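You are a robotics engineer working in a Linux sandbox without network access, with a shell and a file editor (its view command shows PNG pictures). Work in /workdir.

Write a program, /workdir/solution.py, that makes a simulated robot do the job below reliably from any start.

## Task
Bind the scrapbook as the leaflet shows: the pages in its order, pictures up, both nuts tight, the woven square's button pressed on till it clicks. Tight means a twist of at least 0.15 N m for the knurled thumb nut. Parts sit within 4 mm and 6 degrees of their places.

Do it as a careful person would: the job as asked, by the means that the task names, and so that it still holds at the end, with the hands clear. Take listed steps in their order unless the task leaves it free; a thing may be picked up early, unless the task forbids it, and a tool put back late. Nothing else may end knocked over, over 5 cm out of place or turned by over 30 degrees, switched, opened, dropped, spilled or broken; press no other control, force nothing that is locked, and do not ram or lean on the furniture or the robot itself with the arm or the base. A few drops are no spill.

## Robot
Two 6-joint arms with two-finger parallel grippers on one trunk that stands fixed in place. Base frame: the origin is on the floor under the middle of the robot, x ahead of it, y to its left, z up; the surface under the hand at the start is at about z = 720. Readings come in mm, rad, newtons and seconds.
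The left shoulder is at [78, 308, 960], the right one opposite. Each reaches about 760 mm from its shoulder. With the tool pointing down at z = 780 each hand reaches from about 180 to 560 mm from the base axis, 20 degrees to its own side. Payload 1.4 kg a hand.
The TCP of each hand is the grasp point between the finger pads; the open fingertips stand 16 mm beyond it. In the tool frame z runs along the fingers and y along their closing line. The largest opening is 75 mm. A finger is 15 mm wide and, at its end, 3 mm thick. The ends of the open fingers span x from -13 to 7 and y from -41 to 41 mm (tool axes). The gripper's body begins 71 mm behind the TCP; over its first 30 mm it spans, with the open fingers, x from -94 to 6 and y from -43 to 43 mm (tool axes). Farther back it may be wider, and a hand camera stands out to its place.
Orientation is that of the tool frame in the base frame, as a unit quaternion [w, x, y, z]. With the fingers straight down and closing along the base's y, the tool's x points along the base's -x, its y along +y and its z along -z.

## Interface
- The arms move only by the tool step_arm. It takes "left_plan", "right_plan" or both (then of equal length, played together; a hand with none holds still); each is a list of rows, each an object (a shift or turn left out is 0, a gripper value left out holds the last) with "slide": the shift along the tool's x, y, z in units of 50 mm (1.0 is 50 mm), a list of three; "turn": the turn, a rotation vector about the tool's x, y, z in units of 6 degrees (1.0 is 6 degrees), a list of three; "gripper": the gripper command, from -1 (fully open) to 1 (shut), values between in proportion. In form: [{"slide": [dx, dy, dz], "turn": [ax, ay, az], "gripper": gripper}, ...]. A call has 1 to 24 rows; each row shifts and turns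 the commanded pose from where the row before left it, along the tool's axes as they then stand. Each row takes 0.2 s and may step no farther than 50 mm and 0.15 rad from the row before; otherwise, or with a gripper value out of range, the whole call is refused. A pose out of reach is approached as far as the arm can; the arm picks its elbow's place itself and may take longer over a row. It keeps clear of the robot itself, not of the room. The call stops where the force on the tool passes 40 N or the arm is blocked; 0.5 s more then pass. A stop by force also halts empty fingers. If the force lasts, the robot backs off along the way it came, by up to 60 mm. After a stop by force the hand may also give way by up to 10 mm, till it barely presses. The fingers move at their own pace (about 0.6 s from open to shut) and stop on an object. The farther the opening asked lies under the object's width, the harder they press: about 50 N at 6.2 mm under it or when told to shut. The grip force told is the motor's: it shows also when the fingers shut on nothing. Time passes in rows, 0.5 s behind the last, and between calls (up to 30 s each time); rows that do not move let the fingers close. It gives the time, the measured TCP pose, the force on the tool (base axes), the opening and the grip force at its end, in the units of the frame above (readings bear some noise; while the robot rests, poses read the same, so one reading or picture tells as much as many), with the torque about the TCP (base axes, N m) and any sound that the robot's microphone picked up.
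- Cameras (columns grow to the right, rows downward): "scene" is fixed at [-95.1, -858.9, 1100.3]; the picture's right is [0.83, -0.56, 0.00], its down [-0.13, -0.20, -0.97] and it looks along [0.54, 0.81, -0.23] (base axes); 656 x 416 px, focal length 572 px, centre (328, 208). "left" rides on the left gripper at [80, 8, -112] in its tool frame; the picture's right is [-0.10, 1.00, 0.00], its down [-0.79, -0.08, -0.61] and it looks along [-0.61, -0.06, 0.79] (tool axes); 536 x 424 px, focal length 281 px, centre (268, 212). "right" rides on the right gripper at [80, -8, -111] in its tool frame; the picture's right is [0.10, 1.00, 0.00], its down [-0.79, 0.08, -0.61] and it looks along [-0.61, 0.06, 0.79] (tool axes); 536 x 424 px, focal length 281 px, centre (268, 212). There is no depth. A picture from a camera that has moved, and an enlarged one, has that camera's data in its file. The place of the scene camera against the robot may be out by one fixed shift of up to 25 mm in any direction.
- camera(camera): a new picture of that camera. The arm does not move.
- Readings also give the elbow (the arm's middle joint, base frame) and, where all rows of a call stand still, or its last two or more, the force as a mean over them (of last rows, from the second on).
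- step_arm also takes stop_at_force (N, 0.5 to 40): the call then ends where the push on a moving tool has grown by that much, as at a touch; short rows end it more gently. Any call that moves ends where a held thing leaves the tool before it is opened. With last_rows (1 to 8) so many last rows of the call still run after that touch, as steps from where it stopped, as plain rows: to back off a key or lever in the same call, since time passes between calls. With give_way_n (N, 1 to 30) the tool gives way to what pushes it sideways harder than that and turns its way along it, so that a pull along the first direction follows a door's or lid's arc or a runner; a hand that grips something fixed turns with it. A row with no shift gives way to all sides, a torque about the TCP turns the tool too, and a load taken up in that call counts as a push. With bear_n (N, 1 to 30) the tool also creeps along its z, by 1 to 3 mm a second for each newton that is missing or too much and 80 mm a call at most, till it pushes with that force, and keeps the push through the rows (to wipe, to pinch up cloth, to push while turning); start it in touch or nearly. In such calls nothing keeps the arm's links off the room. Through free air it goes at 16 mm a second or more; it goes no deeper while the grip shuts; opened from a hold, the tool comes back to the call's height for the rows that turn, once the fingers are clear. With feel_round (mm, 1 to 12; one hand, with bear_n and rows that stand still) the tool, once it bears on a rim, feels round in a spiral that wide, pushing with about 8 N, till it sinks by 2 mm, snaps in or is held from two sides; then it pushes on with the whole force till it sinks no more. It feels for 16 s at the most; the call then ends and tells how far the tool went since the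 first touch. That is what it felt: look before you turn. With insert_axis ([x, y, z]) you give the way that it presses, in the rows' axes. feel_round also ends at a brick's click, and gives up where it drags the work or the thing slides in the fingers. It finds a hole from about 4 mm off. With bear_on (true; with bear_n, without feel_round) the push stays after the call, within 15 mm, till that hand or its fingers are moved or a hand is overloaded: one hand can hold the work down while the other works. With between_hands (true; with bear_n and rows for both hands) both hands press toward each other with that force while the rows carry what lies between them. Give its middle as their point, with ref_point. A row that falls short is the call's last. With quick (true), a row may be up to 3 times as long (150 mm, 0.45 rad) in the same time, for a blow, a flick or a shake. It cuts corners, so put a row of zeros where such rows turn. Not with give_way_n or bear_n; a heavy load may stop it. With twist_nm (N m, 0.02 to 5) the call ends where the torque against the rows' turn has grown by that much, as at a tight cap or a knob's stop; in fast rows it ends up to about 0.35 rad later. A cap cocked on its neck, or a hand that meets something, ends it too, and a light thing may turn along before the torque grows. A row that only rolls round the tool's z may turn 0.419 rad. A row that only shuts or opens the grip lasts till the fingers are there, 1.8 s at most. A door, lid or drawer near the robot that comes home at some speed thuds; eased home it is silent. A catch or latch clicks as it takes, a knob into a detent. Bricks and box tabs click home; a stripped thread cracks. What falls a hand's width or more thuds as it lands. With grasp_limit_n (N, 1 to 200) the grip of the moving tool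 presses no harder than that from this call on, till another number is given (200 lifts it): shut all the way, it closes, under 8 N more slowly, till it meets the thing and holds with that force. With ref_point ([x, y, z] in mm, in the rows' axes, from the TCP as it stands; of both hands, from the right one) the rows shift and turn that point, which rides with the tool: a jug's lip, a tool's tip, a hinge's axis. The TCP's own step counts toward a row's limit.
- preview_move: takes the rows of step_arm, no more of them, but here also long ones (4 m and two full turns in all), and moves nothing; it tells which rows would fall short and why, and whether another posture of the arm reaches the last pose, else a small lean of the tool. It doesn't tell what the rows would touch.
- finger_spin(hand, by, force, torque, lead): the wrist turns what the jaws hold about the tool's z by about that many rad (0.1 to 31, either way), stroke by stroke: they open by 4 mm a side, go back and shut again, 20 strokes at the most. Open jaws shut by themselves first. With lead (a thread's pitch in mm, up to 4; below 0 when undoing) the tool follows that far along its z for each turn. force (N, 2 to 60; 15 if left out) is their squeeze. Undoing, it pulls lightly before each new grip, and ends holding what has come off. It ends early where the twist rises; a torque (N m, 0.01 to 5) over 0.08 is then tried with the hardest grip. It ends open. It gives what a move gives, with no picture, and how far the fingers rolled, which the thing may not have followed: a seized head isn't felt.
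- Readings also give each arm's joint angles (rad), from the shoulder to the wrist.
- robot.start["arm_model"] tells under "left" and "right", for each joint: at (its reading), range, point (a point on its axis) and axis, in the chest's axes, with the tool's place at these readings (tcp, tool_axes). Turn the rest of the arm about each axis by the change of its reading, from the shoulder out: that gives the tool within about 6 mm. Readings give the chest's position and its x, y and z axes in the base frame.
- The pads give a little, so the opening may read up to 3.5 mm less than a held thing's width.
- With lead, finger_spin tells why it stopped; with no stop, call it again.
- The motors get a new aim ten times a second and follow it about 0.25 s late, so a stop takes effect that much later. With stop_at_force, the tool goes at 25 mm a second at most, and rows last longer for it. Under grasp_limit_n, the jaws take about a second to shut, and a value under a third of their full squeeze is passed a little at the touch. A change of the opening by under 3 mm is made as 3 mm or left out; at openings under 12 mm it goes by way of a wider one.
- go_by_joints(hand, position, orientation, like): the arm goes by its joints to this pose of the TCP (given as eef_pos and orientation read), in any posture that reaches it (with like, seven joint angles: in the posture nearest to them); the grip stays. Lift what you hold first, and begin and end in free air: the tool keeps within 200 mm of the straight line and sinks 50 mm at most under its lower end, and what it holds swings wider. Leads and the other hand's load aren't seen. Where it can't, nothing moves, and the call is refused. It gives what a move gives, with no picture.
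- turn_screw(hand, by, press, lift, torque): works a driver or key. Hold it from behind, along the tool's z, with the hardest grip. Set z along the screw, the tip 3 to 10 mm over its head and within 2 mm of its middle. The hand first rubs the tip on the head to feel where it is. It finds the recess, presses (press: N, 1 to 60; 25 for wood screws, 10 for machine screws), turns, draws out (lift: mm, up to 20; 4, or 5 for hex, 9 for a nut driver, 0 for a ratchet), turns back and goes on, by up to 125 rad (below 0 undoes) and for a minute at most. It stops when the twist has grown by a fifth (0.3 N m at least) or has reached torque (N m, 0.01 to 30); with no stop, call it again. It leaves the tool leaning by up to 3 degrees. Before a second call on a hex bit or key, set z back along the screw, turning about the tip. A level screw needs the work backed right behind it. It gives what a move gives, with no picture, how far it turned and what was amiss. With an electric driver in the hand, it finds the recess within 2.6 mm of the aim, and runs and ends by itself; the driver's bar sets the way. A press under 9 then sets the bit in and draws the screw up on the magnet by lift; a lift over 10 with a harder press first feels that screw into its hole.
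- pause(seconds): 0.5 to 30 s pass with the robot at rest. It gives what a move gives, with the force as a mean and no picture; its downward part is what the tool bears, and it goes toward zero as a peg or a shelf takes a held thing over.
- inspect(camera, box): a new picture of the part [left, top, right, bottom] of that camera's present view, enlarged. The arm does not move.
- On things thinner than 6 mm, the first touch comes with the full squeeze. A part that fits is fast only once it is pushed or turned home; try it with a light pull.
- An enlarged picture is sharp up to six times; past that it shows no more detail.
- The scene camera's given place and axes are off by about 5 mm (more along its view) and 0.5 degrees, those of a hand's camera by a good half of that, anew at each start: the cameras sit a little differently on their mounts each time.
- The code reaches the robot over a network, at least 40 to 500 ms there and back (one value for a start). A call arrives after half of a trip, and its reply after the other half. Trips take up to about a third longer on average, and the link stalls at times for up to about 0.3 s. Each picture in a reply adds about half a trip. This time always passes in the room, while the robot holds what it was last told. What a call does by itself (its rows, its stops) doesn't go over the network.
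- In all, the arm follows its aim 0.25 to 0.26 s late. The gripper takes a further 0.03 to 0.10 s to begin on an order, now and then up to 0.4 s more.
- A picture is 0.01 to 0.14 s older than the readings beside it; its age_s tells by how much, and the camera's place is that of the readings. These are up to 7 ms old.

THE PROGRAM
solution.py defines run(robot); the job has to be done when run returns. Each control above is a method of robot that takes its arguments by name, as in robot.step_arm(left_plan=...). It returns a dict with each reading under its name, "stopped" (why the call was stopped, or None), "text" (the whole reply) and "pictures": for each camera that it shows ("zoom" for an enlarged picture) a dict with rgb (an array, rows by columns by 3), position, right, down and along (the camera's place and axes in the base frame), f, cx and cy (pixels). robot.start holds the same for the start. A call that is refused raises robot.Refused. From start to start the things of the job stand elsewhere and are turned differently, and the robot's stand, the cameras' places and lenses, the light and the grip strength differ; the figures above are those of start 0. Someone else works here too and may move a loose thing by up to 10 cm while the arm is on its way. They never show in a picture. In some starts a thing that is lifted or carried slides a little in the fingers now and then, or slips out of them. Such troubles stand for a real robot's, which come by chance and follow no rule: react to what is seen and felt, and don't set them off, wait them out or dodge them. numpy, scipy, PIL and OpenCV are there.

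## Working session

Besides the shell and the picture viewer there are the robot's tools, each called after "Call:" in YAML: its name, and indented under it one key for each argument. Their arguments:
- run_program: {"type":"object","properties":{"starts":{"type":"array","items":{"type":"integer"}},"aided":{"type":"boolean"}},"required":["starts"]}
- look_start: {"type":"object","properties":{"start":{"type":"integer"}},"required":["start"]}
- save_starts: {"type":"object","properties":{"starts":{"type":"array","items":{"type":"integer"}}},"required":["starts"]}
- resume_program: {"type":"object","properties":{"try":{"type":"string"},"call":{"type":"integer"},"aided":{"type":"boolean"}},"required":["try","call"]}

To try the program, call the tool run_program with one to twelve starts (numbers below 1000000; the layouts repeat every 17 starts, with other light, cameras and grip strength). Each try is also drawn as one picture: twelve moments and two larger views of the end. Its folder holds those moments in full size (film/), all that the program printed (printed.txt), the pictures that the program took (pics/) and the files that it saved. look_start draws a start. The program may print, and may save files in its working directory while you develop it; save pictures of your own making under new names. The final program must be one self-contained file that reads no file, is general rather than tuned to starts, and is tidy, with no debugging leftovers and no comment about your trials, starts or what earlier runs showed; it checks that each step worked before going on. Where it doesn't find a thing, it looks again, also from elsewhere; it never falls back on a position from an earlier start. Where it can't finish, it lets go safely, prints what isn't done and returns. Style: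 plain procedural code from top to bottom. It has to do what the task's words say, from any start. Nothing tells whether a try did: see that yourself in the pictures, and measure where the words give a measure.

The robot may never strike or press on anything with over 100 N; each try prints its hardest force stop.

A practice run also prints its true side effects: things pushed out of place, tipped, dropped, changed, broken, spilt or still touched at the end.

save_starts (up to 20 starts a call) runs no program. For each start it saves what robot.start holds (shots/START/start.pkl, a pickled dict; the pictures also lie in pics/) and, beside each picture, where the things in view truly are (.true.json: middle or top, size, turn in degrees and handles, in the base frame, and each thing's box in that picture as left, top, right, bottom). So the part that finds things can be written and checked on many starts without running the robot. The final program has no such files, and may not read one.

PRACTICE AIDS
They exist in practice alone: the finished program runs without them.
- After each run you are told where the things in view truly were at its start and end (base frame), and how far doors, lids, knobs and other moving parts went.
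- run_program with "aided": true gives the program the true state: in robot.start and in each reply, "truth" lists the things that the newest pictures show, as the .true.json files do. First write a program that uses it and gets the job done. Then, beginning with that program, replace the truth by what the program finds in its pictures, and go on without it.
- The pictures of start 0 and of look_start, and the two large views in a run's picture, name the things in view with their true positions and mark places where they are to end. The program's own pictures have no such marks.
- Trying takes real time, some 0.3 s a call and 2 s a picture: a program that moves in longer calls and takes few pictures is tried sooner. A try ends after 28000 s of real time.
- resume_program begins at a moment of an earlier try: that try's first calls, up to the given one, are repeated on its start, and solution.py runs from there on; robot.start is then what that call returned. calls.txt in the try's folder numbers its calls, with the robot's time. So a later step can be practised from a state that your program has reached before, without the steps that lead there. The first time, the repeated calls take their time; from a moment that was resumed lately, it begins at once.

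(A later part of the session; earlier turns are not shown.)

```bash
cd /workdir; ls; ls runs | tail -8; for s in 0 16 1 3; do echo == $s; tail -n 12 runs/024_start$s/notes.txt | cut -c1-220; done
```

```text
__pycache__
an1.py
an10.py
an11.py
an12.py
an13.py
an14.py
an15.py
an16.py
an17.py
an18.py
an2.py
an3.py
an4.py
an5.py
an6.py
an7.py
an8.py
an9.py
base.py
dips.py
ed.py
kin.py
mk.sh
mont.py
obs1.pkl
off.py
pics
plot.py
runs
search1.py
search2.py
search3.py
shots
solution.py
src
start0
t1.py
t2.py
v1.py
v2.py
x1.py
x2.py
x3.py
x4.py
x5.py
x6.py
022_start16
022_start3
023_start0
023_start1
024_start0
024_start1
024_start16
024_start3
== 0
 923 p144   seen 0.89 [ 0.26  0.22 26.92 -0.1   0.32  0.24] moved [-0.03 -0.22  0.06]
 928 p145 laid 0.9003436426116839 [ 0.17 -0.42 -2.39 -0.85  0.92  0.34]
 934 p147 cover score 0.69 share 0.65 [ 117.08 -226.52    1.92]
 943 p148   near 0.54 [ 112.02 -227.45    3.01   -0.35    0.04    0.08]
 952 p149 grip 6.8 [-0.72 -2.44  0.07 -0.16  0.04 -0.47] [-0.23  0.52  2.49 -0.9   1.38 -0.11]
 952 p149 lifted 6.8 0 [-3.6, 1.0, 3.1] [0. 0. 0. 0. 0. 0.]
 954 p149 lifted 6.8 0.0 [0.7, 0.0, -2.6] [-0.27  0.66  8.34  0.03  0.14  0.16]
 956 p149 lifted 6.8 0.0 [0.5, 0.1, -2.4] [-0.29 -1.24 17.09  0.01  0.14 -0.25]
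 957 p149 lifted 6.8 0.0 [1.9, -0.5, -3.1] [-1.73  1.98 23.74  0.21  0.53  0.29]
 959 p149 lifted 6.8 0.0 [0.1, 0.1, -2.1] [-1.56 -0.99 30.7   0.16  0.38 -0.28]
 987 p151   near 0.85 [ 1.38 -2.29 -0.17 -0.12  0.26  0.15]
 998 p151   grip 0.0 38.2 [ 1.87 -2.86 -2.83]
== 16
 901 p181   seen 0.86 [-0.85 -0.1  26.83  0.09  0.28  0.07] moved [-0.24 -0.05  0.08]
 904 p182 laid 0.9003436426116839 [-0.66 -0.79 -2.45 -0.73  0.76  0.33]
 909 p184 cover score 0.59 share 0.54 [ 116.39 -227.55    0.9 ]
 916 p185   near 0.44 [ 118.56 -228.29    3.53   -0.45    0.13   -0.03]
 924 p186 grip 6.4 [ 2.56 -2.01  2.69 -0.28 -0.79 -0.41] [-0.02  0.77  1.93 -0.59  1.54 -0.  ]
 924 p186 lifted 6.4 0 [-3.3, -0.9, 1.5] [0. 0. 0. 0. 0. 0.]
 925 p186 lifted 6.4 0.0 [1.0, 0.6, -3.0] [-0.23 -0.74  7.55 -0.01 -0.01 -0.  ]
 926 p186 lifted 6.4 0.0 [0.6, -0.5, -2.2] [ 0.37  0.95 14.94  0.04  0.24  0.15]
 927 p186 lifted 6.4 0.0 [2.8, -0.8, -1.2] [-0.73 -1.92 21.71  0.01  0.23 -0.26]
 929 p186 lifted 6.4 0.0 [-0.9, 0.1, -2.0] [ 1.74  0.52 31.7   0.   -0.18  0.  ]
 952 p188   near 0.87 [-1.96 -0.58 -1.47 -0.2   0.53 -0.06]
 962 p188   grip 0.0 41.6 [11.33  0.34  1.92]
== 1
 735 p137   dip 1 [0. 0.] [ 0.15 -0.24 -0.04] [ 0.4 -0.3  1.6]
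 737 p138   seen 0.90 [-0.69 -0.09 27.28  0.24  0.2   0.18] moved [-0.28 -0.56  0.02]
 740 p139 laid 0.9140893470790378 [-0.75 -0.67 -1.8  -0.21  0.46 -0.05]
 746 p141 cover score 0.61 share 0.60 [ 117.49 -227.05    1.53]
 754 p142   near 0.42 [ 120.92 -224.51    5.82   -0.39   -0.16   -0.02]
 762 p143 grip 6.6 [ 1.19 -0.37  1.68  0.16 -0.49  0.03] [-0.02  0.44  2.67 -0.99  1.54 -0.01]
 762 p143 lifted 6.6 0 [-1.0, -0.8, 0.1] [0. 0. 0. 0. 0. 0.]
 763 p143 lifted 6.6 0.0 [-0.9, 0.2, -1.5] [-0.03 -0.8   9.88  0.    0.03 -0.  ]
 764 p143 lifted 6.6 0.0 [0.4, 0.1, -0.7] [-0.16 -0.19 18.92 -0.1   0.06 -0.06]
 765 p143 lifted 6.6 0.0 [-0.3, 0.5, -1.7] [-0.09 -0.89 28.26 -0.08  0.09 -0.31]
 789 p145   near 0.89 [-3.26  1.45  0.01 -0.09  0.22  1.23]
 797 p145   grip 0.0 41.7 [-0.37 -3.48 -0.5 ]
== 3
 796 p150   seen 0.87 [-0.73  2.53 24.65  0.12  0.32  0.29] moved [ 0.62  2.84 -1.03]
 800 p151 laid 0.865979381443299 [-0.8   0.45 -2.05  0.03 -0.91  0.78]
 804 p153 cover score 0.55 share 0.64 [ 117.23 -226.26    1.33]
 811 p154   near 0.44 [ 124.3  -224.59    1.61   -0.29    0.12    0.04]
 816 p155 grip 6.9 [-0.05  0.23 -0.09 -0.29 -0.24 -0.1 ] [ 0.43  0.62  2.27 -0.74  1.91  0.22]
 816 p155 lifted 6.9 0 [-3.1, -1.2, 1.7] [0. 0. 0. 0. 0. 0.]
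 817 p155 lifted 6.7 0.0 [0.4, -0.5, -1.7] [-0.92  0.28  8.3  -0.06  0.24  0.1 ]
 818 p155 lifted 6.7 0.0 [-0.3, -0.1, -2.9] [-0.43  0.57 15.02 -0.06  0.49  0.1 ]
 820 p155 lifted 6.7 0.0 [0.9, 0.5, -2.1] [-1.89 -1.01 20.16 -0.2   0.64 -0.11]
 821 p155 lifted 6.7 0.0 [-1.4, -0.3, -1.2] [-0.61  0.5  28.74 -0.09  0.48 -0.05]
 845 p157   near 0.86 [-2.26 -1.12 -2.37 -0.11  0.29  0.8 ]
 854 p157   grip 0.0 44.2 [ 5.97 -0.44  9.55]
```

```bash
cd /workdir; cat src/s1_core.py src/s2_plan.py
```

```text
"""Binds the scrapbook: pages and spacers, front cover, two nuts, woven square, button.

Lengths are in mm. Poses are 4 x 4 matrices in the base frame unless named otherwise. The book's frame
lies in the middle of the back cover's upper face, with y toward the spine and z up.
"""
from itertools import product
from types import SimpleNamespace

import cv2
import numpy as np
from numpy.linalg import inv, norm
from scipy.optimize import least_squares
from scipy.spatial.transform import Rotation

HANDS = ("left", "right")
OTHER = {"left": "right", "right": "left"}
JOINTS = [0, 1, 3, 4, 5, 6]
DOWN = np.diag([-1.0, 1.0, -1.0, 1.0])
FULL_OPENING = 75.0
FRICTION = np.array([0.005, 0.014, 0.007, 0.005, 0.009, 0.007])  # rad that a moving joint trails its aim
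LEVER = np.array([450.0, 450.0, 350.0, 250.0, 200.0, 100.0])  # mm at the tool for a rad at the joint
STIFFNESS = np.array([80.0, 80.0, 80.0, 10.0, 10.0, 10.0])  # N m for a rad between a joint and its aim
STRAIGHT_ELBOW = 0.24

world = SimpleNamespace()


# ---------------------------------------------------------------- geometry

def shift(x=0.0, y=0.0, z=0.0):
    pose = np.eye(4)
    pose[:3, 3] = x, y, z
    return pose


def step(vector):
    """The pose of a shift (mm) and a rotation vector (rad)."""
    pose = shift(*vector[:3])
    pose[:3, :3] = cv2.Rodrigues(np.array(vector[3:], float))[0]
    return pose


def turn(x=0.0, y=0.0, z=0.0):
    """The pose of a rotation vector in degrees."""
    return step([0, 0, 0, *np.radians([x, y, z])])


def gap(start, end):
    """The shift and the rotation vector, in base axes, that lead from one pose to another."""
    return np.r_[end[:3, 3] - start[:3, 3], Rotation.from_matrix(end[:3, :3] @ start[:3, :3].T).as_rotvec()]


def moved(pose, vector):
    """A pose after a shift and a turn about its own origin, both in base axes."""
    result = step(vector) @ pose
    result[:3, 3] = pose[:3, 3] + vector[:3]
    return result


def about(pose, pivot, rotation):
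    """A pose after a rotation, in base axes, about one of its own points."""
    result = rotation @ pose
    result[:3, 3] += placed(pose, pivot) - placed(result, pivot)
    return result


def placed(pose, points):
    return np.asarray(points, float) @ pose[:3, :3].T + pose[:3, 3]


def heading(pose):
    return np.degrees(np.arctan2(pose[1, 0], pose[0, 0]))


# ---------------------------------------------------------------- kinematics

def read_tool(hand):
    w, x, y, z = world.reading[hand + "_orientation"]
    pose = shift(*world.reading[hand + "_eef_pos"])
    pose[:3, :3] = Rotation.from_quat([x, y, z, w]).as_matrix()
    return pose


def read_camera(picture):
    pose = shift(*picture["position"])
    axes = np.column_stack([picture["right"], picture["down"], picture["along"]])
    pose[:3, :3] = Rotation.from_matrix(axes).as_matrix()
    return pose


def make_arm(hand):
    model = world.robot.start["arm_model"][hand]
    chest = np.array(world.robot.start["chest position"])
    axes = np.array(model["axis"])[JOINTS]
    tool = shift(*(chest + model["tcp"]))
    tool[:3, :3] = Rotation.from_matrix(np.array(model["tool_axes"]).T).as_matrix()
    at = np.array(model["at"])[JOINTS]
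    return SimpleNamespace(
        at=at, limits=np.array(model["range"])[JOINTS], axes=axes / norm(axes, axis=1)[:, None],
        points=chest + np.array(model["point"])[JOINTS], tool=tool,
        mount=inv(tool) @ read_camera(world.robot.start["pictures"][hand]),
        base=np.eye(4), offsets=np.zeros(6), give=np.zeros(3), lens=np.eye(4),
        aim=at.copy(), way=np.zeros(6), sag=np.zeros(6), friction=FRICTION.copy(),
        opening=FULL_OPENING, held=None, load=None, balance=np.ones(3))


def chain(hand, angles):
    """The tool's pose, and a point and the direction of each joint's axis."""
    arm = world.arms[hand]
    pose, link = arm.base, np.eye(4)
    points, axes = np.empty((6, 3)), np.empty((6, 3))
    for i in range(6):
        points[i] = pose[:3, :3] @ arm.points[i] + pose[:3, 3]
        axes[i] = pose[:3, :3] @ arm.axes[i]
        link[:3, :3] = cv2.Rodrigues(arm.axes[i] * (angles[i] - arm.at[i]))[0]
        link[:3, 3] = arm.points[i] - link[:3, :3] @ arm.points[i]
        pose = pose @ link
    return pose @ arm.tool, points, axes


def tool_at(hand, angles):
    return chain(hand, angles)[0]


def jacobian(hand, angles):
    pose, points, axes = chain(hand, angles)
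    return pose, np.vstack([np.cross(axes, pose[:3, 3] - points).T, axes.T])


def solve(hand, pose, seed=None, nearest=False):
    """The joint angles that bring the tool to a pose; out of reach the nearest ones, or None."""
    arm = world.arms[hand]
    if seed is None:
        toward = placed(pose, [-44, 0, -166]) - arm.points[0]
        seed = [np.arctan2(toward[1], toward[0]) * arm.axes[0, 2], 0.7, 1.6, 0.5, 1.57, 0.0]
    angles, weight = np.array(seed, float), np.array([1, 1, 1, 200, 200, 200.0])
    for _ in range(30):
        now, slope = jacobian(hand, angles)
        error, slope = gap(now, pose) * weight, slope * weight[:, None]
        if norm(error) < 0.02:
            return angles
        change = np.linalg.solve(slope.T @ slope + 20 * np.eye(6), slope.T @ error)
        angles = angles + change * min(1, 0.5 / np.abs(change).max())
        angles[2] = max(angles[2], STRAIGHT_ELBOW + 0.1)
    return angles if nearest else None


def joint_errors(hand, angles):
    """How far the joints truly stand from their readings: fixed offsets, and give under the arm's weight."""
    arm = world.arms[hand]
    pose, points, axes = chain(hand, angles)
    masses = np.array([(points[1] + points[2]) / 2, (points[2] + points[3]) / 2, placed(pose, [-44, 0, -150])])
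    moments = [np.cross(masses[i:] - points[i + 1], [0, 0, -0.012]).sum(0) @ axes[i + 1] for i in range(3)]
    return arm.offsets + np.r_[0, arm.give * moments, 0, 0]


def motor_angles(hand):
    return solve(hand, world.arms[hand].base @ read_tool(hand), np.array(world.reading[hand + "_joint angles"])[JOINTS], True)


def joints(hand):
    """The true joint angles now."""
    angles = motor_angles(hand)
    return angles + joint_errors(hand, angles)


def tool(hand):
    """The true pose of the tool now."""
    return tool_at(hand, joints(hand))


def as_read(hand, angles):
    """The readings at which the joints truly stand at these angles."""
    return angles - joint_errors(hand, angles - joint_errors(hand, angles))


# ---------------------------------------------------------------- moving

def aim_here(hand):
    """Makes the present pose the commanded one, from which later rows count."""
    reading = world.reading
    world.arms[hand].aim, world.arms[hand].sag = motor_angles(hand), np.zeros(6)
    try:
        world.reading = world.robot.go_by_joints(hand=hand, position=reading[hand + "_eef_pos"],
                                                 orientation=reading[hand + "_orientation"],
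                                                 like=reading[hand + "_joint angles"])
    except world.robot.Refused:
        pass


def send(hand, aims, opening=None, **options):
    """Plays motor aims as rows. False if the robot stopped the move."""
    arm = world.arms[hand]
    rows, reached = [], []
    before = arm.aim
    for aim in np.clip(aims, arm.limits[:, 0] + 0.015, arm.limits[:, 1] - 0.015):
        size = gap(tool_at(hand, before), tool_at(hand, aim))
        parts = int(max(norm(size[:3]) / 45, norm(size[3:]) / 0.135)) + 1
        for part in np.linspace(before, aim, parts + 1)[1:]:
            change = gap(np.eye(4), inv(tool_at(hand, before)) @ tool_at(hand, part))
            rows.append({"slide": list(change[:3] / 50), "turn": list(np.degrees(change[3:]) / 6)})
            reached.append(part)
            before = part
    if opening is not None:
        rows[0]["gripper"] = 1 - 2 * opening / FULL_OPENING
        arm.opening = opening
    for first in range(0, len(rows), 24):
        world.reading = world.robot.step_arm(**{hand + "_plan": rows[first:first + 24]}, **options)
        if world.reading["stopped"]:
            note("stopped:", world.reading["stopped"])
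            for name in HANDS:
                world.arms[name].aim = motor_angles(name)
            return False
        if any("out of reach" in name for name in world.reading):
            note("out of reach", [v for k, v in world.reading.items() if "out of reach" in k])
            aim_here(hand)
            return False
        arm.aim = reached[first:first + 24][-1]
    return True


def follow(hand, path, force=(0, 0, 0), **options):
    """Runs through true joint angles, bearing with `force` on what the tool meets.

    A moving joint's aim leads it by what friction holds it back.
    """
    arm = world.arms[hand]
    aims, before, arm.way = [], joints(hand), np.zeros(6)
    for angles in path:
        moving = np.abs(angles - before) * LEVER > 0.25
        arm.way = np.where(moving, np.sign(angles - before), arm.way)
        before = np.where(moving, angles, before)
        bearing = np.array(force) @ jacobian(hand, before)[1][:3] / 1000 / STIFFNESS
        aims.append(as_read(hand, before) + arm.sag + arm.way * arm.friction + bearing)
    return send(hand, aims, **options)


def settle(hand, angles, within, rounds=4):
    """Nudges the joints in free air till the tool is within so many mm of their pose, and learns their friction."""
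    arm = world.arms[hand]
    for left in range(rounds, -1, -1):
        now = joints(hand)
        error = np.clip(angles - now, -0.01, 0.01) * np.abs(arm.way)
        arm.friction = np.clip(arm.friction + 0.15 * arm.way * error, 0.4 * FRICTION, 2 * FRICTION)
        arm.sag = np.clip(arm.sag + 0.25 * error, -0.012, 0.012)
        miss = gap(tool_at(hand, now), tool_at(hand, angles))
        if max(norm(miss[:3]), 100 * norm(miss[3:])) < within or not left or not follow(hand, [angles]):
            return


def eased(count):
    """Shares of a way, one a row, that start and end gently."""
    share = np.arange(1, count + 1) / count
    return 0.35 * share + 0.65 * (1 - np.cos(np.pi * share)) / 2


def line(hand, start, pose, pace):
    """Joint angles along the straight way from the angles `start` to a pose, or None."""
    begin = tool_at(hand, start)
    way = gap(begin, pose)
    path = [start]
    for share in eased(int(max(norm(way[:3]), 250 * norm(way[3:])) / pace) + 1):
        path.append(solve(hand, moved(begin, way * share), path[-1]))
        if path[-1] is None:
            return None
    return path[1:]


def glide(hand, pose, pace=12.0, within=None, **options):
    """Moves the tool straight to a pose, by about `pace` mm a row."""
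    path = line(hand, joints(hand), pose, pace)
    if path is None or not follow(hand, path, **options):
        return False
    if within:
        settle(hand, path[-1], within)
    return True


def grip(hand, opening, force=200):
    """Moves the fingers alone and gives the opening that they come to."""
    send(hand, [world.arms[hand].aim] * 3, opening, grasp_limit_n=force)
    return width(hand)


def width(hand):
    return world.reading[hand + "_grip_width"]


# ---------------------------------------------------------------- keeping clear

FINGER = np.array([(x, radius, z, radius) for z, radius, places in (
    (14.3, 1.7, (-1.3, 2, 5.3)), (10, 2.3, (-5, 0, 4.7)), (3, 3, (-11, -4, 4)), (-8, 4.5, (-21, -9, 2)),
    (-24, 7.5, (-35, -17, 0)), (-42, 11, (-51, -27, -4)), (-62, 14, (-68, -46, -26, -6))) for x in places])
PALM = np.array([(x, y, -84, 18) for x in (-84, -58, -32, -6) for y in (-32, 0, 32)]
                + [(-44, 0, z, 33) for z in (-112, -140, -166)] + [(15, 0, -125, 12), (45, 0, -125, 12)])


def hand_spheres(hand, opening):
    """Spheres (x, y, z, radius) that stand for the gripper and its camera, in the tool frame."""
    finger = FINGER + [0, opening / 2, 0, 0]
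    camera = [*placed(world.arms[hand].mount, [0, 0, -12]), 22]
    return np.vstack([finger, finger * [1, -1, 1, 1], PALM, camera])


def arm_spheres(hand, angles, opening=None, load=None):
    """Spheres that stand for an arm and for the points `load` that it carries."""
    pose, points, _ = chain(hand, angles)
    spheres = hand_spheres(hand, world.arms[hand].opening if opening is None else opening)
    if load is not None:
        spheres = np.vstack([spheres, np.c_[load, np.zeros(len(load))]])
    spheres[:, :3] = placed(pose, spheres[:, :3])
    wrist = placed(pose, [-44, 0, -166])
    motor = np.c_[wrist + np.outer([0.6, 1.2], points[4] - wrist), [34, 34]]
    links = np.vstack([np.linspace(points[3], points[2], 7), np.linspace(points[2], points[1], 5)[1:3]])
    return np.vstack([spheres, motor, np.c_[links, np.r_[40, np.full(8, 46)]]])


def put_box(name, pose, low, high):
    """Notes an obstacle that spans low to high in the frame `pose`."""
    low, high = np.array(low, float), np.array(high, float)
    world.boxes[name] = (pose @ shift(*(low + high) / 2), (high - low) / 2)


def box_distances(points, skip=()):
    """How far each point lies from the nearest obstacle."""
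    boxes = [box for name, box in world.boxes.items() if name not in skip]
    poses, halves = np.array([box[0] for box in boxes]), np.array([box[1] for box in boxes])
    beyond = np.abs((points[None] - poses[:, None, :3, 3]) @ poses[:, :3, :3]) - halves[:, None]
    return (norm(np.maximum(beyond, 0), axis=2) + np.minimum(beyond.max(2), 0)).min(0)


def room(spheres, skip=()):
    return (box_distances(spheres[:, :3], skip) - spheres[:, 3]).min()


def apart(spheres, others):
    """How much farther two arms are apart than they need to be."""
    return (norm(spheres[:, None, :3] - others[None, :, :3], axis=2) - spheres[:, 3:] - others[:, 3]).min() - 18


def spheres_now(hand):
    return arm_spheres(hand, joints(hand), load=world.arms[hand].load)


def ease(hand, angles):
    """1 for a posture well inside the joints' limits and the arm's reach, below 0 for one that won't do."""
    limits, read = world.arms[hand].limits, as_read(hand, angles)
    margin = min((read - limits[:, 0]).min(), (limits[:, 1] - read).min())
    return min(1.0, (margin - 0.05) / 0.15, (read[2] - 0.42) / 0.7)


def comfort(hand, pose):
    """The ease of the posture for a pose of the tool."""
    angles = solve(hand, pose)
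    return -1 if angles is None else ease(hand, angles)


def within_reach(hand, pose, pivot=(0, 0, 0), least=0.25):
    """A pose of the tool, leaned about one of its points as little as the arm's reach asks for."""
    for lean in np.r_[np.arange(0, 3, 0.25), np.arange(3, 20)]:
        leaned = about(pose, pivot, turn(y=-lean))
        if comfort(hand, leaned) > least:
            return leaned
    return pose


def parked(hand):
    side = 1 if hand == "left" else -1
    return solve(hand, shift(270, 400 * side, 990) @ turn(z=25 * side) @ turn(y=-10) @ DOWN)


def legs(hand, stops, pace):
    """Rows of joint angles through the stops, about `pace` mm apart."""
    path = []
    for start, end in zip(stops, stops[1:]):
        size = gap(tool_at(hand, start), tool_at(hand, end))
        length = max(norm(size[:3]), 280 * norm(size[3:]), 0.6 * (np.abs(end - start) * LEVER).max())
        path += [start + (end - start) * share for share in eased(int(length / pace) + 1)]
    return path


def route(hand, goal, others):
    """Stops on a clear way to these joint angles, and by how much it lacks room."""
    arm, start = world.arms[hand], joints(hand)

    def clear(angles):
        spheres = arm_spheres(hand, angles, load=arm.load)
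        return min(room(spheres), apart(spheres, others) + 15)

    def raised(angles, rise, draw):
        change = np.array([0, -rise - draw, 1.6 * draw, rise - 0.6 * draw, 0, 0])
        return np.clip(angles + change, arm.limits[:, 0] + 0.1, arm.limits[:, 1] - 0.1)

    ends = [(tool_at(hand, angles), clear(angles) - 1) for angles in (start, goal)]
    lifts = [(0.12, 0), (0.25, 0), (0.1, 0.25), (0.4, 0), (0.3, 0.3), (0.2, 0.55)]
    ways = [[start, goal]]
    for lift in lifts:
        up, down = raised(start, *lift), raised(goal, *lift)
        ways += [[start, up, goal], [start, down, goal], [start, up, down, goal]]
    ways += [[start, raised(start, *lift), parked(hand), raised(goal, *lift), goal] for lift in lifts]
    best = None
    for stops in ways:
        lack = 0
        for angles in legs(hand, stops, 18):
            here = tool_at(hand, angles)
            need = min([world.margin] + [free + 0.2 * norm(gap(end, here)[:3]) for end, free in ends])
            lack = max(lack, need - clear(angles))
            if best and lack > best[1]:
                break
        if not best or lack < best[1]:
            best = stops, lack
        if lack <= 0:
            break
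    return best


def travel(hand, goal, opening=None, within=None):
    """Takes an arm to these joint angles on a clear way; the other arm makes room if it has to."""
    arm = world.arms[hand]
    make_room(hand, [goal])
    if within or arm.load is not None:
        aim_here(hand)
    if opening is not None and opening < arm.opening:
        grip(hand, opening)
    stops, lack = route(hand, goal, spheres_now(OTHER[hand]))
    if lack > 3 and route(hand, goal, arm_spheres(OTHER[hand], parked(OTHER[hand])))[1] < lack - 3:
        park(OTHER[hand])
        stops, lack = route(hand, goal, spheres_now(OTHER[hand]))
    if lack > 0: note("lack", hand, lack)
    if lack > world.margin / 2 or not follow(hand, legs(hand, stops, 36 if arm.load is None else 22)):
        return False
    if opening is not None and opening > arm.opening:
        grip(hand, opening)
    if within:
        settle(hand, goal, within)
    return True


def park(hand):
    stops, _ = route(hand, parked(hand), spheres_now(OTHER[hand]))
    return follow(hand, legs(hand, stops, 36 if world.arms[hand].load is None else 22))


def make_room(hand, postures):
    """Parks the other arm if it stands in the way of any of these postures."""
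    others = spheres_now(OTHER[hand])
    if any(apart(arm_spheres(hand, angles, load=world.arms[hand].load), others) < 0 for angles in postures):
        park(OTHER[hand])


def viewpoints(hand, target, distances):
    """Postures from which a hand's camera has the target just above its fingertips, each with the camera's pose."""
    arm = world.arms[hand]
    ray = np.array([0, -0.36, 1])
    toward = target - arm.points[0]
    azimuth = np.degrees(np.arctan2(toward[1], toward[0]))
    for yaw, pitch, lean, distance in product((0, -40, 40, -80, 80), (-12, 8, 28), (0, -22, 22, -42, 42), distances):
        pose = turn(z=azimuth) @ turn(x=lean) @ turn(y=-pitch) @ turn(z=yaw) @ DOWN
        pose[:3, 3] = target - placed(pose @ arm.mount, distance * ray / norm(ray))
        angles = solve(hand, pose)
        if angles is not None and ease(hand, angles) > 0.3:
            if room(arm_spheres(hand, angles, FULL_OPENING)) > world.margin:
                yield angles, pose @ arm.mount


def in_sight(camera, points, spheres):
    """The share of the points that a camera has in its picture, not hidden by any of the spheres."""
    eye, local = camera[:3, 3], placed(inv(camera), points)
    lengths = norm(points - eye, axis=1)
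    along = (spheres[:, :3] - eye) @ ((points - eye) / lengths[:, None]).T
    beside = norm(spheres[:, :3] - eye, axis=1, keepdims=True) ** 2 - along ** 2
    hidden = ((beside < spheres[:, 3:] ** 2) & (along > spheres[:, 3:]) & (along < lengths)).any(0)
    return (~hidden & (np.abs(local[:, :2]) < local[:, 2:] * [0.88, 0.69]).all(1)).mean()


def look(hand, points, offset, worker=np.zeros((0, 4))):
    """Brings a hand's camera as near as it can to `offset` from the points, with these in sight.

    It keeps clear of `worker`, the spheres of the other arm at its work.
    """
    views, target = [], (points.min(0) + points.max(0)) / 2
    for angles, camera in viewpoints(hand, target, norm(offset) * np.array([1, 1.25])):
        own = arm_spheres(hand, angles, FULL_OPENING)
        free = apart(own, worker) if len(worker) else np.inf
        if free > 20:
            unseen = 1 - in_sight(camera, points, np.vstack([own[:2 * len(FINGER)], worker]))
            cost = norm(camera[:3, 3] - target - offset) + 60 * (1 - ease(hand, angles)) + 600 * unseen
            views.append((cost + 3 * max(0, 55 - free), angles))
    return any(travel(hand, angles, FULL_OPENING) for _, angles in sorted(views, key=lambda view: view[0])[:4])
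```

```bash
cd /workdir; cat src/s3_vision.py src/s4_calib.py
```

```text
# ---------------------------------------------------------------- pictures

# hue and its tolerance in degrees, and the least saturation
COLOURS = {"teal": (180, 24, 0.3), "wood": (36, 13, 0.2), "brass": (42, 13, 0.45), "thread": (40, 16, 0.3),
           "pink": (322, 35, 0.13), "red": (359, 13, 0.45), "orange": (26, 12, 0.42), "yellow": (49, 13, 0.35),
           "green": (118, 35, 0.25), "purple": (267, 25, 0.25)}


def likeness(rgb, colour):
    """From 0 to 1: how well white-balanced pixels fit a colour of the kit."""
    hue, saturation, value = np.moveaxis(cv2.cvtColor(np.float32(rgb), cv2.COLOR_RGB2HSV), -1, 0)
    lit = np.clip((value - 12) / 15, 0, 1)
    if colour == "grey":
        return lit * np.clip((0.24 - saturation) / 0.1, 0, 1)
    middle, tolerance, least = COLOURS[colour]
    off = np.abs((hue - middle + 180) % 360 - 180)
    return lit * np.clip(3 - 2.5 * off / tolerance, 0, 1) * np.clip(0.5 + (saturation - least) / 0.12, 0, 1)


def white_balance(rgb):
    """Gains that make the room's greys grey."""
    pixels, gains = rgb[::4, ::4].reshape(-1, 3).astype(float), np.ones(3)
    pixels = pixels[(pixels.min(1) > 40) & (pixels.max(1) < 235)]
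    for spread in (0.35, 0.2, 0.12):
        even = pixels * gains
        greys = pixels[np.ptp(even, axis=1) < spread * even.max(1)]
        if len(greys) > 100:
            gains = 1 / np.median(greys / greys.mean(1, keepdims=True), axis=0)
    return gains


def true_camera(hand, read):
    """The true pose of a hand's camera at these joint readings."""
    arm = world.arms[hand]
    return tool_at(hand, read + joint_errors(hand, read)) @ arm.mount @ arm.lens


def take(hand, around=None):
    """A picture of a hand's camera: all that it sees, or enlarged to the points `around`."""
    arm, angles = world.arms[hand], motor_angles(hand)
    if around is None:
        shot = world.robot.camera(camera=hand)["pictures"][hand]
        arm.balance = white_balance(shot["rgb"])
    else:
        whole = world.robot.start["pictures"][hand]
        size = np.array(whole["rgb"].shape[1::-1])
        lens = SimpleNamespace(pose=true_camera(hand, angles), f=whole["f"], centre=[whole["cx"], whole["cy"]])
        pixels = project(lens, around)
        span = size * np.clip((np.ptp(pixels, axis=0) / size).max(), 1 / 5, 1)
        corner = np.clip((pixels.min(0) + pixels.max(0) - span) / 2, 0, size - span)
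        box = [int(edge) for edge in (*corner, *(corner + span))]
        shot = world.robot.inspect(camera=hand, box=box)["pictures"]["zoom"]
    read = solve(hand, arm.base @ read_camera(shot) @ inv(arm.mount), angles, True)
    picture = SimpleNamespace(hand=hand, read=read, pose=true_camera(hand, read), f=shot["f"],
                              centre=[shot["cx"], shot["cy"]], rgb=np.float32(shot["rgb"] * arm.balance))
    picture.open = unhidden(picture)
    return picture


def project(picture, points):
    local = (points - picture.pose[:3, 3]) @ picture.pose[:3, :3]
    return picture.f * local[..., :2] / np.maximum(local[..., 2:], 1) + picture.centre


def on_plane(picture, pixels, height):
    """The points at this height that pixels show."""
    rays = np.c_[(pixels - np.array(picture.centre)) / picture.f, np.ones(len(pixels))] @ picture.pose[:3, :3].T
    return picture.pose[:3, 3] + rays * (height - picture.pose[2, 3]) / np.minimum(rays[:, 2:], -0.05)


def pixels_at(image, places):
    """An image's values at a table of places; nought outside it."""
    places = np.float32(np.clip(places - 0.5, -9, 9999))
    return cv2.remap(image, places[..., 0], places[..., 1], cv2.INTER_LINEAR)


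def unhidden(picture):
    """1 where the robot doesn't hide the view."""
    mask = np.ones(picture.rgb.shape[:2], np.float32)
    for hand in HANDS:
        spheres = arm_spheres(hand, joints(hand), width(hand))
        fingers = spheres[:2 * len(FINGER)].reshape(2, -1, 4)
        for group in [*fingers, *spheres[2 * len(FINGER):, None]]:
            depth = (group[:, :3] - picture.pose[:3, 3]) @ picture.pose[:3, 2]
            if (depth > group[:, 3] + 15).all():
                ring = circle(1, 10) @ picture.pose[:3, :2].T
                rim = project(picture, group[:, None, :3] + group[:, None, 3:] * ring).reshape(-1, 2)
                cv2.fillConvexPoly(mask, cv2.convexHull(np.int32(np.clip(rim, -3e4, 3e4))), 0)
    return mask


# ---------------------------------------------------------------- shapes and their fit to pictures

def circle(radius, count):
    angles = (np.arange(count) + 0.5) * 2 * np.pi / count
    return radius * np.c_[np.cos(angles), np.sin(angles)]


def edge(colour, points, normals, top, bottom):
    """Points along the rim of a flat part between two heights, with the directions that lead out of the part."""
    count = len(points)
    return SimpleNamespace(colour=colour, points=np.c_[points, np.full(count, top)],
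                           normals=np.c_[normals, np.zeros(count)], depth=top - bottom, radii=None)


def rod(colour, diameter, top, bottom, middle):
    """The two flanks of an upright rod."""
    heights = np.repeat(np.arange(bottom, top, 0.75), 2)
    return SimpleNamespace(colour=colour, points=np.c_[np.tile(middle, (len(heights), 1)), heights],
                           radii=np.resize([diameter / 2, -diameter / 2], len(heights)))


def portion(part, keep):
    """Those points of a rim for which keep(x, y) holds."""
    chosen = keep(*part.points[:, :2].T)
    return SimpleNamespace(**{**vars(part), "points": part.points[chosen], "normals": part.normals[chosen]})


def oblong(colour, size, top, bottom, middle=(0, 0), corner=2.0, spacing=3.0):
    points, normals = [], []
    for axis, side in product((0, 1), (-1, 1)):
        reach = size[1 - axis] / 2 - corner
        for along in np.linspace(-reach, reach, int(2 * reach / spacing) + 2):
            points.append(np.roll([side * size[axis] / 2, along], axis) + middle)
            normals.append(np.roll([side, 0], axis))
    return edge(colour, points, normals, top, bottom)


def disc(colour, diameter, top, bottom, middle=(0, 0), count=48):
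    """The rim of a disc or, with a diameter below nought, of a hole."""
    return edge(colour, circle(diameter / 2, count) + middle, circle(1, count), top, bottom)


def outline(part, pose, eye):
    """The points of a part that bound it as seen from `eye`, and the ways across that outline."""
    points, up = placed(pose, part.points), pose[:3, 2]
    if part.radii is not None:
        across = np.cross(points - eye, up) * part.radii[:, None]
        across /= norm(across, axis=1, keepdims=True)
        return points + across * np.abs(part.radii)[:, None], across
    normals = part.normals @ pose[:3, :3].T
    across = np.cross(points - eye, np.cross(up, normals))
    across *= np.sign((across * normals).sum(1, keepdims=True) + 1e-9) / norm(across, axis=1, keepdims=True)
    return points - np.outer(across @ up < 0, up) * part.depth, across


def profiles(part, pose, picture, reach):
    """How clearly a picture shows a part's outline, up to `reach` mm beside each point of it that may be seen.

    Gives the points, the ways across the outline, the offsets along these ways and a table of clearness.
    """
    points, across = outline(part, pose, picture.pose[:3, 3])
    rays = points - picture.pose[:3, 3]
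    pixel = np.median(rays @ picture.pose[:3, 2]) / picture.f
    half = int(reach / pixel) + 6
    spots = points[:, None] + across[:, None] * (np.arange(-half, half + 1) * pixel)[:, None]
    along = pixel * np.cross(across, rays / norm(rays, axis=1, keepdims=True))[:, None]
    profile = np.mean([pixels_at(picture.rgb, project(picture, spots + side * along)) for side in (-1.3, 0, 1.3)], axis=0)
    profile = cv2.blur(profile, (2, 1), anchor=(0, 0))[:, :-1]
    seen = pixels_at(picture.open, project(picture, spots))[:, :-1] > 0.9
    slope = norm(np.diff(profile, axis=1), axis=2) / (profile[:, 1:].max(2) + profile[:, :-1].max(2) + 40)
    clear = slope[:, 3:-3] * seen[:, 1:-6] * seen[:, 6:-1]
    if part.colour in COLOURS:
        like = cv2.blur(likeness(profile, part.colour), (3, 1))
        clear *= like[:, 1:-6] * (1 - 0.85 * like[:, 6:-1])
    keep = seen[:, half - 3] & seen[:, half + 2]
    return points[keep], across[keep], np.arange(4 - half, half - 3) * pixel, clear[keep], slope[keep]


def trace(part, pose, picture, reach):
    """For each point of a part's outline: the point, the way across, where along it the outline shows, how clearly."""
    points, across, offsets, clear, slope = profiles(part, pose, picture, reach)
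    pixel = offsets[1] - offsets[0]
    best = (clear * np.exp(-0.5 * (offsets / (reach + 2 * pixel)) ** 2)).argmax(1)
    rows = np.arange(len(best))
    near = slope[rows[:, None], best[:, None] + 3 + np.arange(-2, 3)] ** 2 + 1e-12
    found = offsets[best] + pixel * (near @ np.arange(-2, 3)) / near.sum(1)
    return points, across, found, np.clip(clear[rows, best] / 0.03, 0, 1)


def line_up(shape, pose, picture, reach):
    """The pose shifted across the view, by up to `reach` mm, to where the whole outline shows best."""
    ray = placed(pose, shape[0].points.mean(0)) - picture.pose[:3, 3]
    steps = np.array(list(product(np.linspace(-reach, reach, 61), repeat=2)))
    shifts = steps[norm(steps, axis=1) <= reach] @ np.linalg.svd(ray[None])[2][1:]
    scores = np.zeros(len(shifts))
    for part in shape:
        _, across, offsets, clear, _ = profiles(part, pose, picture, reach + 1)
        if len(clear):
            pixel = offsets[1] - offsets[0]
            clear = cv2.GaussianBlur(np.float32(clear / (clear + 0.03)), (0, 1), max(0.3, reach / 20) / pixel)
            columns = np.clip(np.rint((across @ shifts.T - offsets[0]) / pixel).astype(int), 0, len(offsets) - 1)
            scores += np.take_along_axis(clear, columns, 1).sum(0)
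    return shift(*shifts[scores.argmax()]) @ pose


def fit(shape, pose, pictures, spread, reach):
    """Fits a shape's pose to its outline in the pictures.

    `spread` tells how far the pose may be off in each of its own six directions (mm, degrees). Gives the pose and
    the share of the outline that bears it out.
    """
    weights = 1 / np.r_[spread[:3], np.radians(spread[3:])] ** 2
    guess = pose
    for reach in np.geomspace(reach, 0.8, 5):
        traces = [trace(part, pose, picture, reach) for part in shape for picture in pictures]
        points, across, found, clear = (np.concatenate(column) for column in zip(*traces))
        slopes = np.c_[across @ pose[:3, :3], np.cross(points - pose[:3, 3], across) @ pose[:3, :3]]
        away, change = gap(np.eye(4), inv(guess) @ pose), np.zeros(6)
        for scale in np.geomspace(reach, reach / 4, 5):
            trust = 4 * clear / (1 + ((found - slopes @ change) / scale) ** 2) ** 2
            change = np.linalg.solve(slopes.T * trust @ slopes + np.diag(weights),
                                     slopes.T * trust @ found - weights * away)
        pose = pose @ step(change)
    return pose, ((clear > 0.3) & (np.abs(found - slopes @ change) < 0.6)).sum() / (len(found) + 15)


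def grid(origin, xs, ys, yaws=(0,), pose=np.eye(4)):
    """Poses of a part that stands like `pose`, shifted and turned in the frame `origin`."""
    turned = np.array([turn(z=yaw) @ pose for yaw in yaws])
    poses = np.tile(turned, (len(xs) * len(ys), 1, 1))
    poses[:, :2, 3] += np.repeat(list(product(xs, ys)), len(yaws), axis=0)
    return origin @ poses


def scan(shape, poses, picture, inset=1.5):
    """From 0 to 1 for each pose: how well the picture shows the shape there."""
    rgb, shape = cv2.blur(picture.rgb, (2, 2)), [part for part in shape if part.colour]
    colours = {part.colour for part in shape}
    layers = {colour: np.dstack([rgb, likeness(rgb, colour)]) for colour in colours}
    scores = np.zeros(len(poses))
    middles = project(picture, placed(np.eye(4), poses[:, :3, :3] @ shape[0].points.mean(0) + poses[:, :3, 3]))
    in_view = np.flatnonzero((np.abs(middles - np.array(rgb.shape[1::-1]) / 2) < np.array(rgb.shape[1::-1]) / 2 + 30).all(1))
    for chosen in np.array_split(in_view, len(in_view) // 20000 + 1) if len(in_view) else []:
        total, seen, count = 0, 0, 0
        for part in shape:
            every = slice(None, None, max(1, len(part.points) // 20))
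            points, normals = part.points[every], inset * part.normals[every]
            places = [project(picture, spots @ poses[chosen, :3, :3].swapaxes(1, 2) + poses[chosen, None, :3, 3])
                      for spots in (points - normals, points + normals, points + normals - [0, 0, part.depth])]
            inner, *outers = (pixels_at(layers[part.colour], spots) for spots in places)
            contrast = np.max([np.clip(12 * norm(inner[..., :3] - outer[..., :3], axis=2)
                                       / (inner[..., :3].max(2) + outer[..., :3].max(2) + 40), 0, 1)
                               * (1 - 0.7 * outer[..., 3] * (part.colour != "grey")) for outer in outers], axis=0)
            visible = pixels_at(picture.open, places[0]) * pixels_at(picture.open, places[1])
            total, seen, count = total + (inner[..., 3] * contrast * visible).sum(1), seen + visible.sum(1), count + len(points)
        scores[chosen] = total / np.maximum(seen, 0.75 * count)
    return scores


def peaks(poses, scores, least, spacing=12):
    """The best poses that lie apart from each other, with their scores."""
    found = []
    for index in np.argsort(-scores)[:np.count_nonzero(scores > least)]:
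        if all(norm(poses[index, :3, 3] - pose[:3, 3]) > spacing for pose, _ in found):
            found.append((poses[index], scores[index]))
    return found

# ---------------------------------------------------------------- the book and the arms' errors

TABLE = 720.0
BOOK_HEIGHT = 18.0
HOLES = [(-28, 0), (28, 0)]
SPINE = shift(y=52.2)  # midway between the posts, in the book's frame
TIP = 37.8
RACK_TOP = 7.0
BACK_COVER = oblong("teal", (96, 133), 0, -2.8, corner=16)
BOOK = [BACK_COVER, oblong("wood", (110.2, 147.2), -4.7, -17.3, corner=23),
        portion(oblong("wood", (110.2, 147.2), 0.85, -17.3, spacing=2), lambda x, y: (abs(x) > 39) & (abs(y) > 57.5)),
        *(rod("thread", 5, 36.5, 28.5, np.add(hole, SPINE[:2, 3])) for hole in HOLES)]


def sight_book(picture):
    """Where a picture shows the bare back cover, or None."""
    mask = np.uint8(likeness(cv2.blur(picture.rgb, (3, 3)), "teal") > 0.5)
    best = None
    for contour in cv2.findContours(mask, cv2.RETR_EXTERNAL, cv2.CHAIN_APPROX_NONE)[0]:
        if cv2.contourArea(contour) < 1200:
            continue
        points = np.float32(on_plane(picture, contour[:, 0] + 0.5, TABLE + BOOK_HEIGHT)[:, :2])
        middle, size, yaw = cv2.minAreaRect(points)
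        if size[0] > size[1]:
            size, yaw = size[::-1], yaw + 90
        inside = cv2.drawContours(np.zeros_like(mask), [contour], 0, 1, -1) > 0
        if np.abs(np.log(np.divide(size, (96, 133)))).max() > 0.3 or mask[inside].mean() < 0.93:
            continue
        pose = shift(*middle, TABLE + BOOK_HEIGHT) @ turn(z=(yaw + 90) % 180 - 90)
        pose, _ = fit([BACK_COVER], pose, [picture], (30, 30, 30, 6, 6, 6), 14)
        pose, share = fit([BACK_COVER], pose, [picture], (30, 30, 30, 6, 6, 6), 3)
        rim = project(picture, placed(pose, BACK_COVER.points + 2.5 * BACK_COVER.normals - [0, 0, 3]))[None]
        if share > 0.6 and likeness(pixels_at(picture.rgb, rim), "wood").mean() > 0.4 and (not best or share > best[1]):
            best = pose, share
    return best and best[0]


def note_furniture():
    """Notes what stands round the jig."""
    foot = world.book @ shift(z=-BOOK_HEIGHT)
    put_box("jig", foot, (-56, -75, 0), (56, 75, 19))
    put_box("posts", world.book, (-31, 49, 0), (31, 55, 40))
    put_box("rack", foot, (-120, -283, 0), (128, -167, 25))
    put_box("pages", foot, (-105, -275, 0), (115, -175, 150))
    put_box("leaflet", foot @ shift(151, -5) @ turn(y=26), (-3, -215, 0), (60, 215, 300))
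    put_box("other kit", foot, (-200, -700, 0), (400, -345, 140))


def calibrate(sightings):
    """Finds the arms' errors and the book's pose that agree with all sightings of the book."""
    usual = np.repeat([0.04, 0.04, 0.003, 2.5, 0.006, 4, 0.01], 3)

    def misses(values):
        world.book = shift(*values[42:44], TABLE + BOOK_HEIGHT) @ turn(z=values[44])
        for hand, errors in zip(HANDS, values[:42].reshape(2, -1) * usual):
            arm = world.arms[hand]
            arm.offsets, arm.give, arm.lens = errors[:6], errors[6:9] + [0, 0, 0.004], step(errors[9:15])
            arm.base = shift(*arm.points[0]) @ step(errors[15:]) @ shift(*-arm.points[0])
        gaps = [gap(world.book, true_camera(hand, read) @ seen) for hand, read, seen in sightings]
        return np.r_[(gaps / np.array([0.7, 0.7, 0.7, 0.004, 0.004, 0.003])).ravel(), values[:42]]

    first = np.r_[world.errors, world.book[:2, 3], heading(world.book)]
    values = least_squares(misses, first, loss="soft_l1", f_scale=2, xtol=1e-4, ftol=1e-4).x
    world.errors, world.misses = values[:42], misses(values)[:-42].reshape(-1, 6)
    note_furniture()


def find_book():
    """Looks over the table from high up till a hand's camera shows the back cover."""
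    for x, y in ((400, 60), (400, -120), (500, 60), (500, -120), (330, 250), (330, -300)):
        hand = "left" if y > 0 else "right"
        base = world.arms[hand].points[0]
        azimuth = np.degrees(np.arctan2(y - base[1], x - base[0]))
        pose = shift(x, y, TABLE) @ turn(z=azimuth) @ shift(-130, 0, 270) @ turn(y=-12) @ DOWN
        angles = solve(hand, pose)
        if angles is not None and ease(hand, angles) > 0 and travel(hand, angles, FULL_OPENING):
            book = sight_book(take(hand))
            if book is not None:
                world.book = shift(*book[:2, 3], TABLE + BOOK_HEIGHT) @ turn(z=heading(book))
                note_furniture()
                return True
    return False


def learn_arms():
    """Looks at the back cover in many postures of each arm, to learn how far the arms' readings are off."""
    sightings = []
    for hand in HANDS:
        park(OTHER[hand])
        tried, count = [], 0
        for margin, distances, wanted in ((55, (300,), 2), (25, (220, 290, 380), 9)):
            world.margin = margin
            views = [angles for angles, camera in viewpoints(hand, world.book[:3, 3], distances)
                     if camera[2, 3] - world.book[2, 3] > 0.68 * norm(gap(camera, world.book)[:3])]
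            while views and count < wanted:
                views.sort(key=lambda angles: min([norm((angles - other) * np.sqrt(LEVER)) for other in tried] or [-norm(angles[4:] - [1.57, 0])]))
                tried.append(views.pop())
                if not travel(hand, tried[-1], FULL_OPENING):
                    continue
                book = sight_book(take(hand))
                if book is None or norm(gap(book, world.book)[:3]) > 90:
                    continue
                close = take(hand, placed(book, 1.25 * BACK_COVER.points))
                book, share = fit(BOOK, book, [close], (15, 15, 15, 4, 4, 4), 2.5)
                if share > 0.6:
                    sightings.append((hand, close.read, inv(close.pose) @ book))
                    count += 1
                    calibrate(sightings)
        if count < 5:
            return False
    world.margin = 14
    return True


def begin(robot):
    world.robot, world.reading, world.boxes, world.margin = robot, robot.start, {}, 30
    world.errors = np.zeros(42)
    world.arms = {hand: make_arm(hand) for hand in HANDS}
    for hand in HANDS:
        aim_here(hand)
    put_box("table", np.eye(4), (150, -900, 600), (1000, 900, TABLE))
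    put_box("loose things", np.eye(4), (150, -900, 600), (1000, 900, TABLE + 20))
    put_box("platform", np.eye(4), (-60, -400, 780), (182, 400, 862))
    put_box("pages", np.eye(4), (200, -700, TABLE), (800, 100, 870))
```

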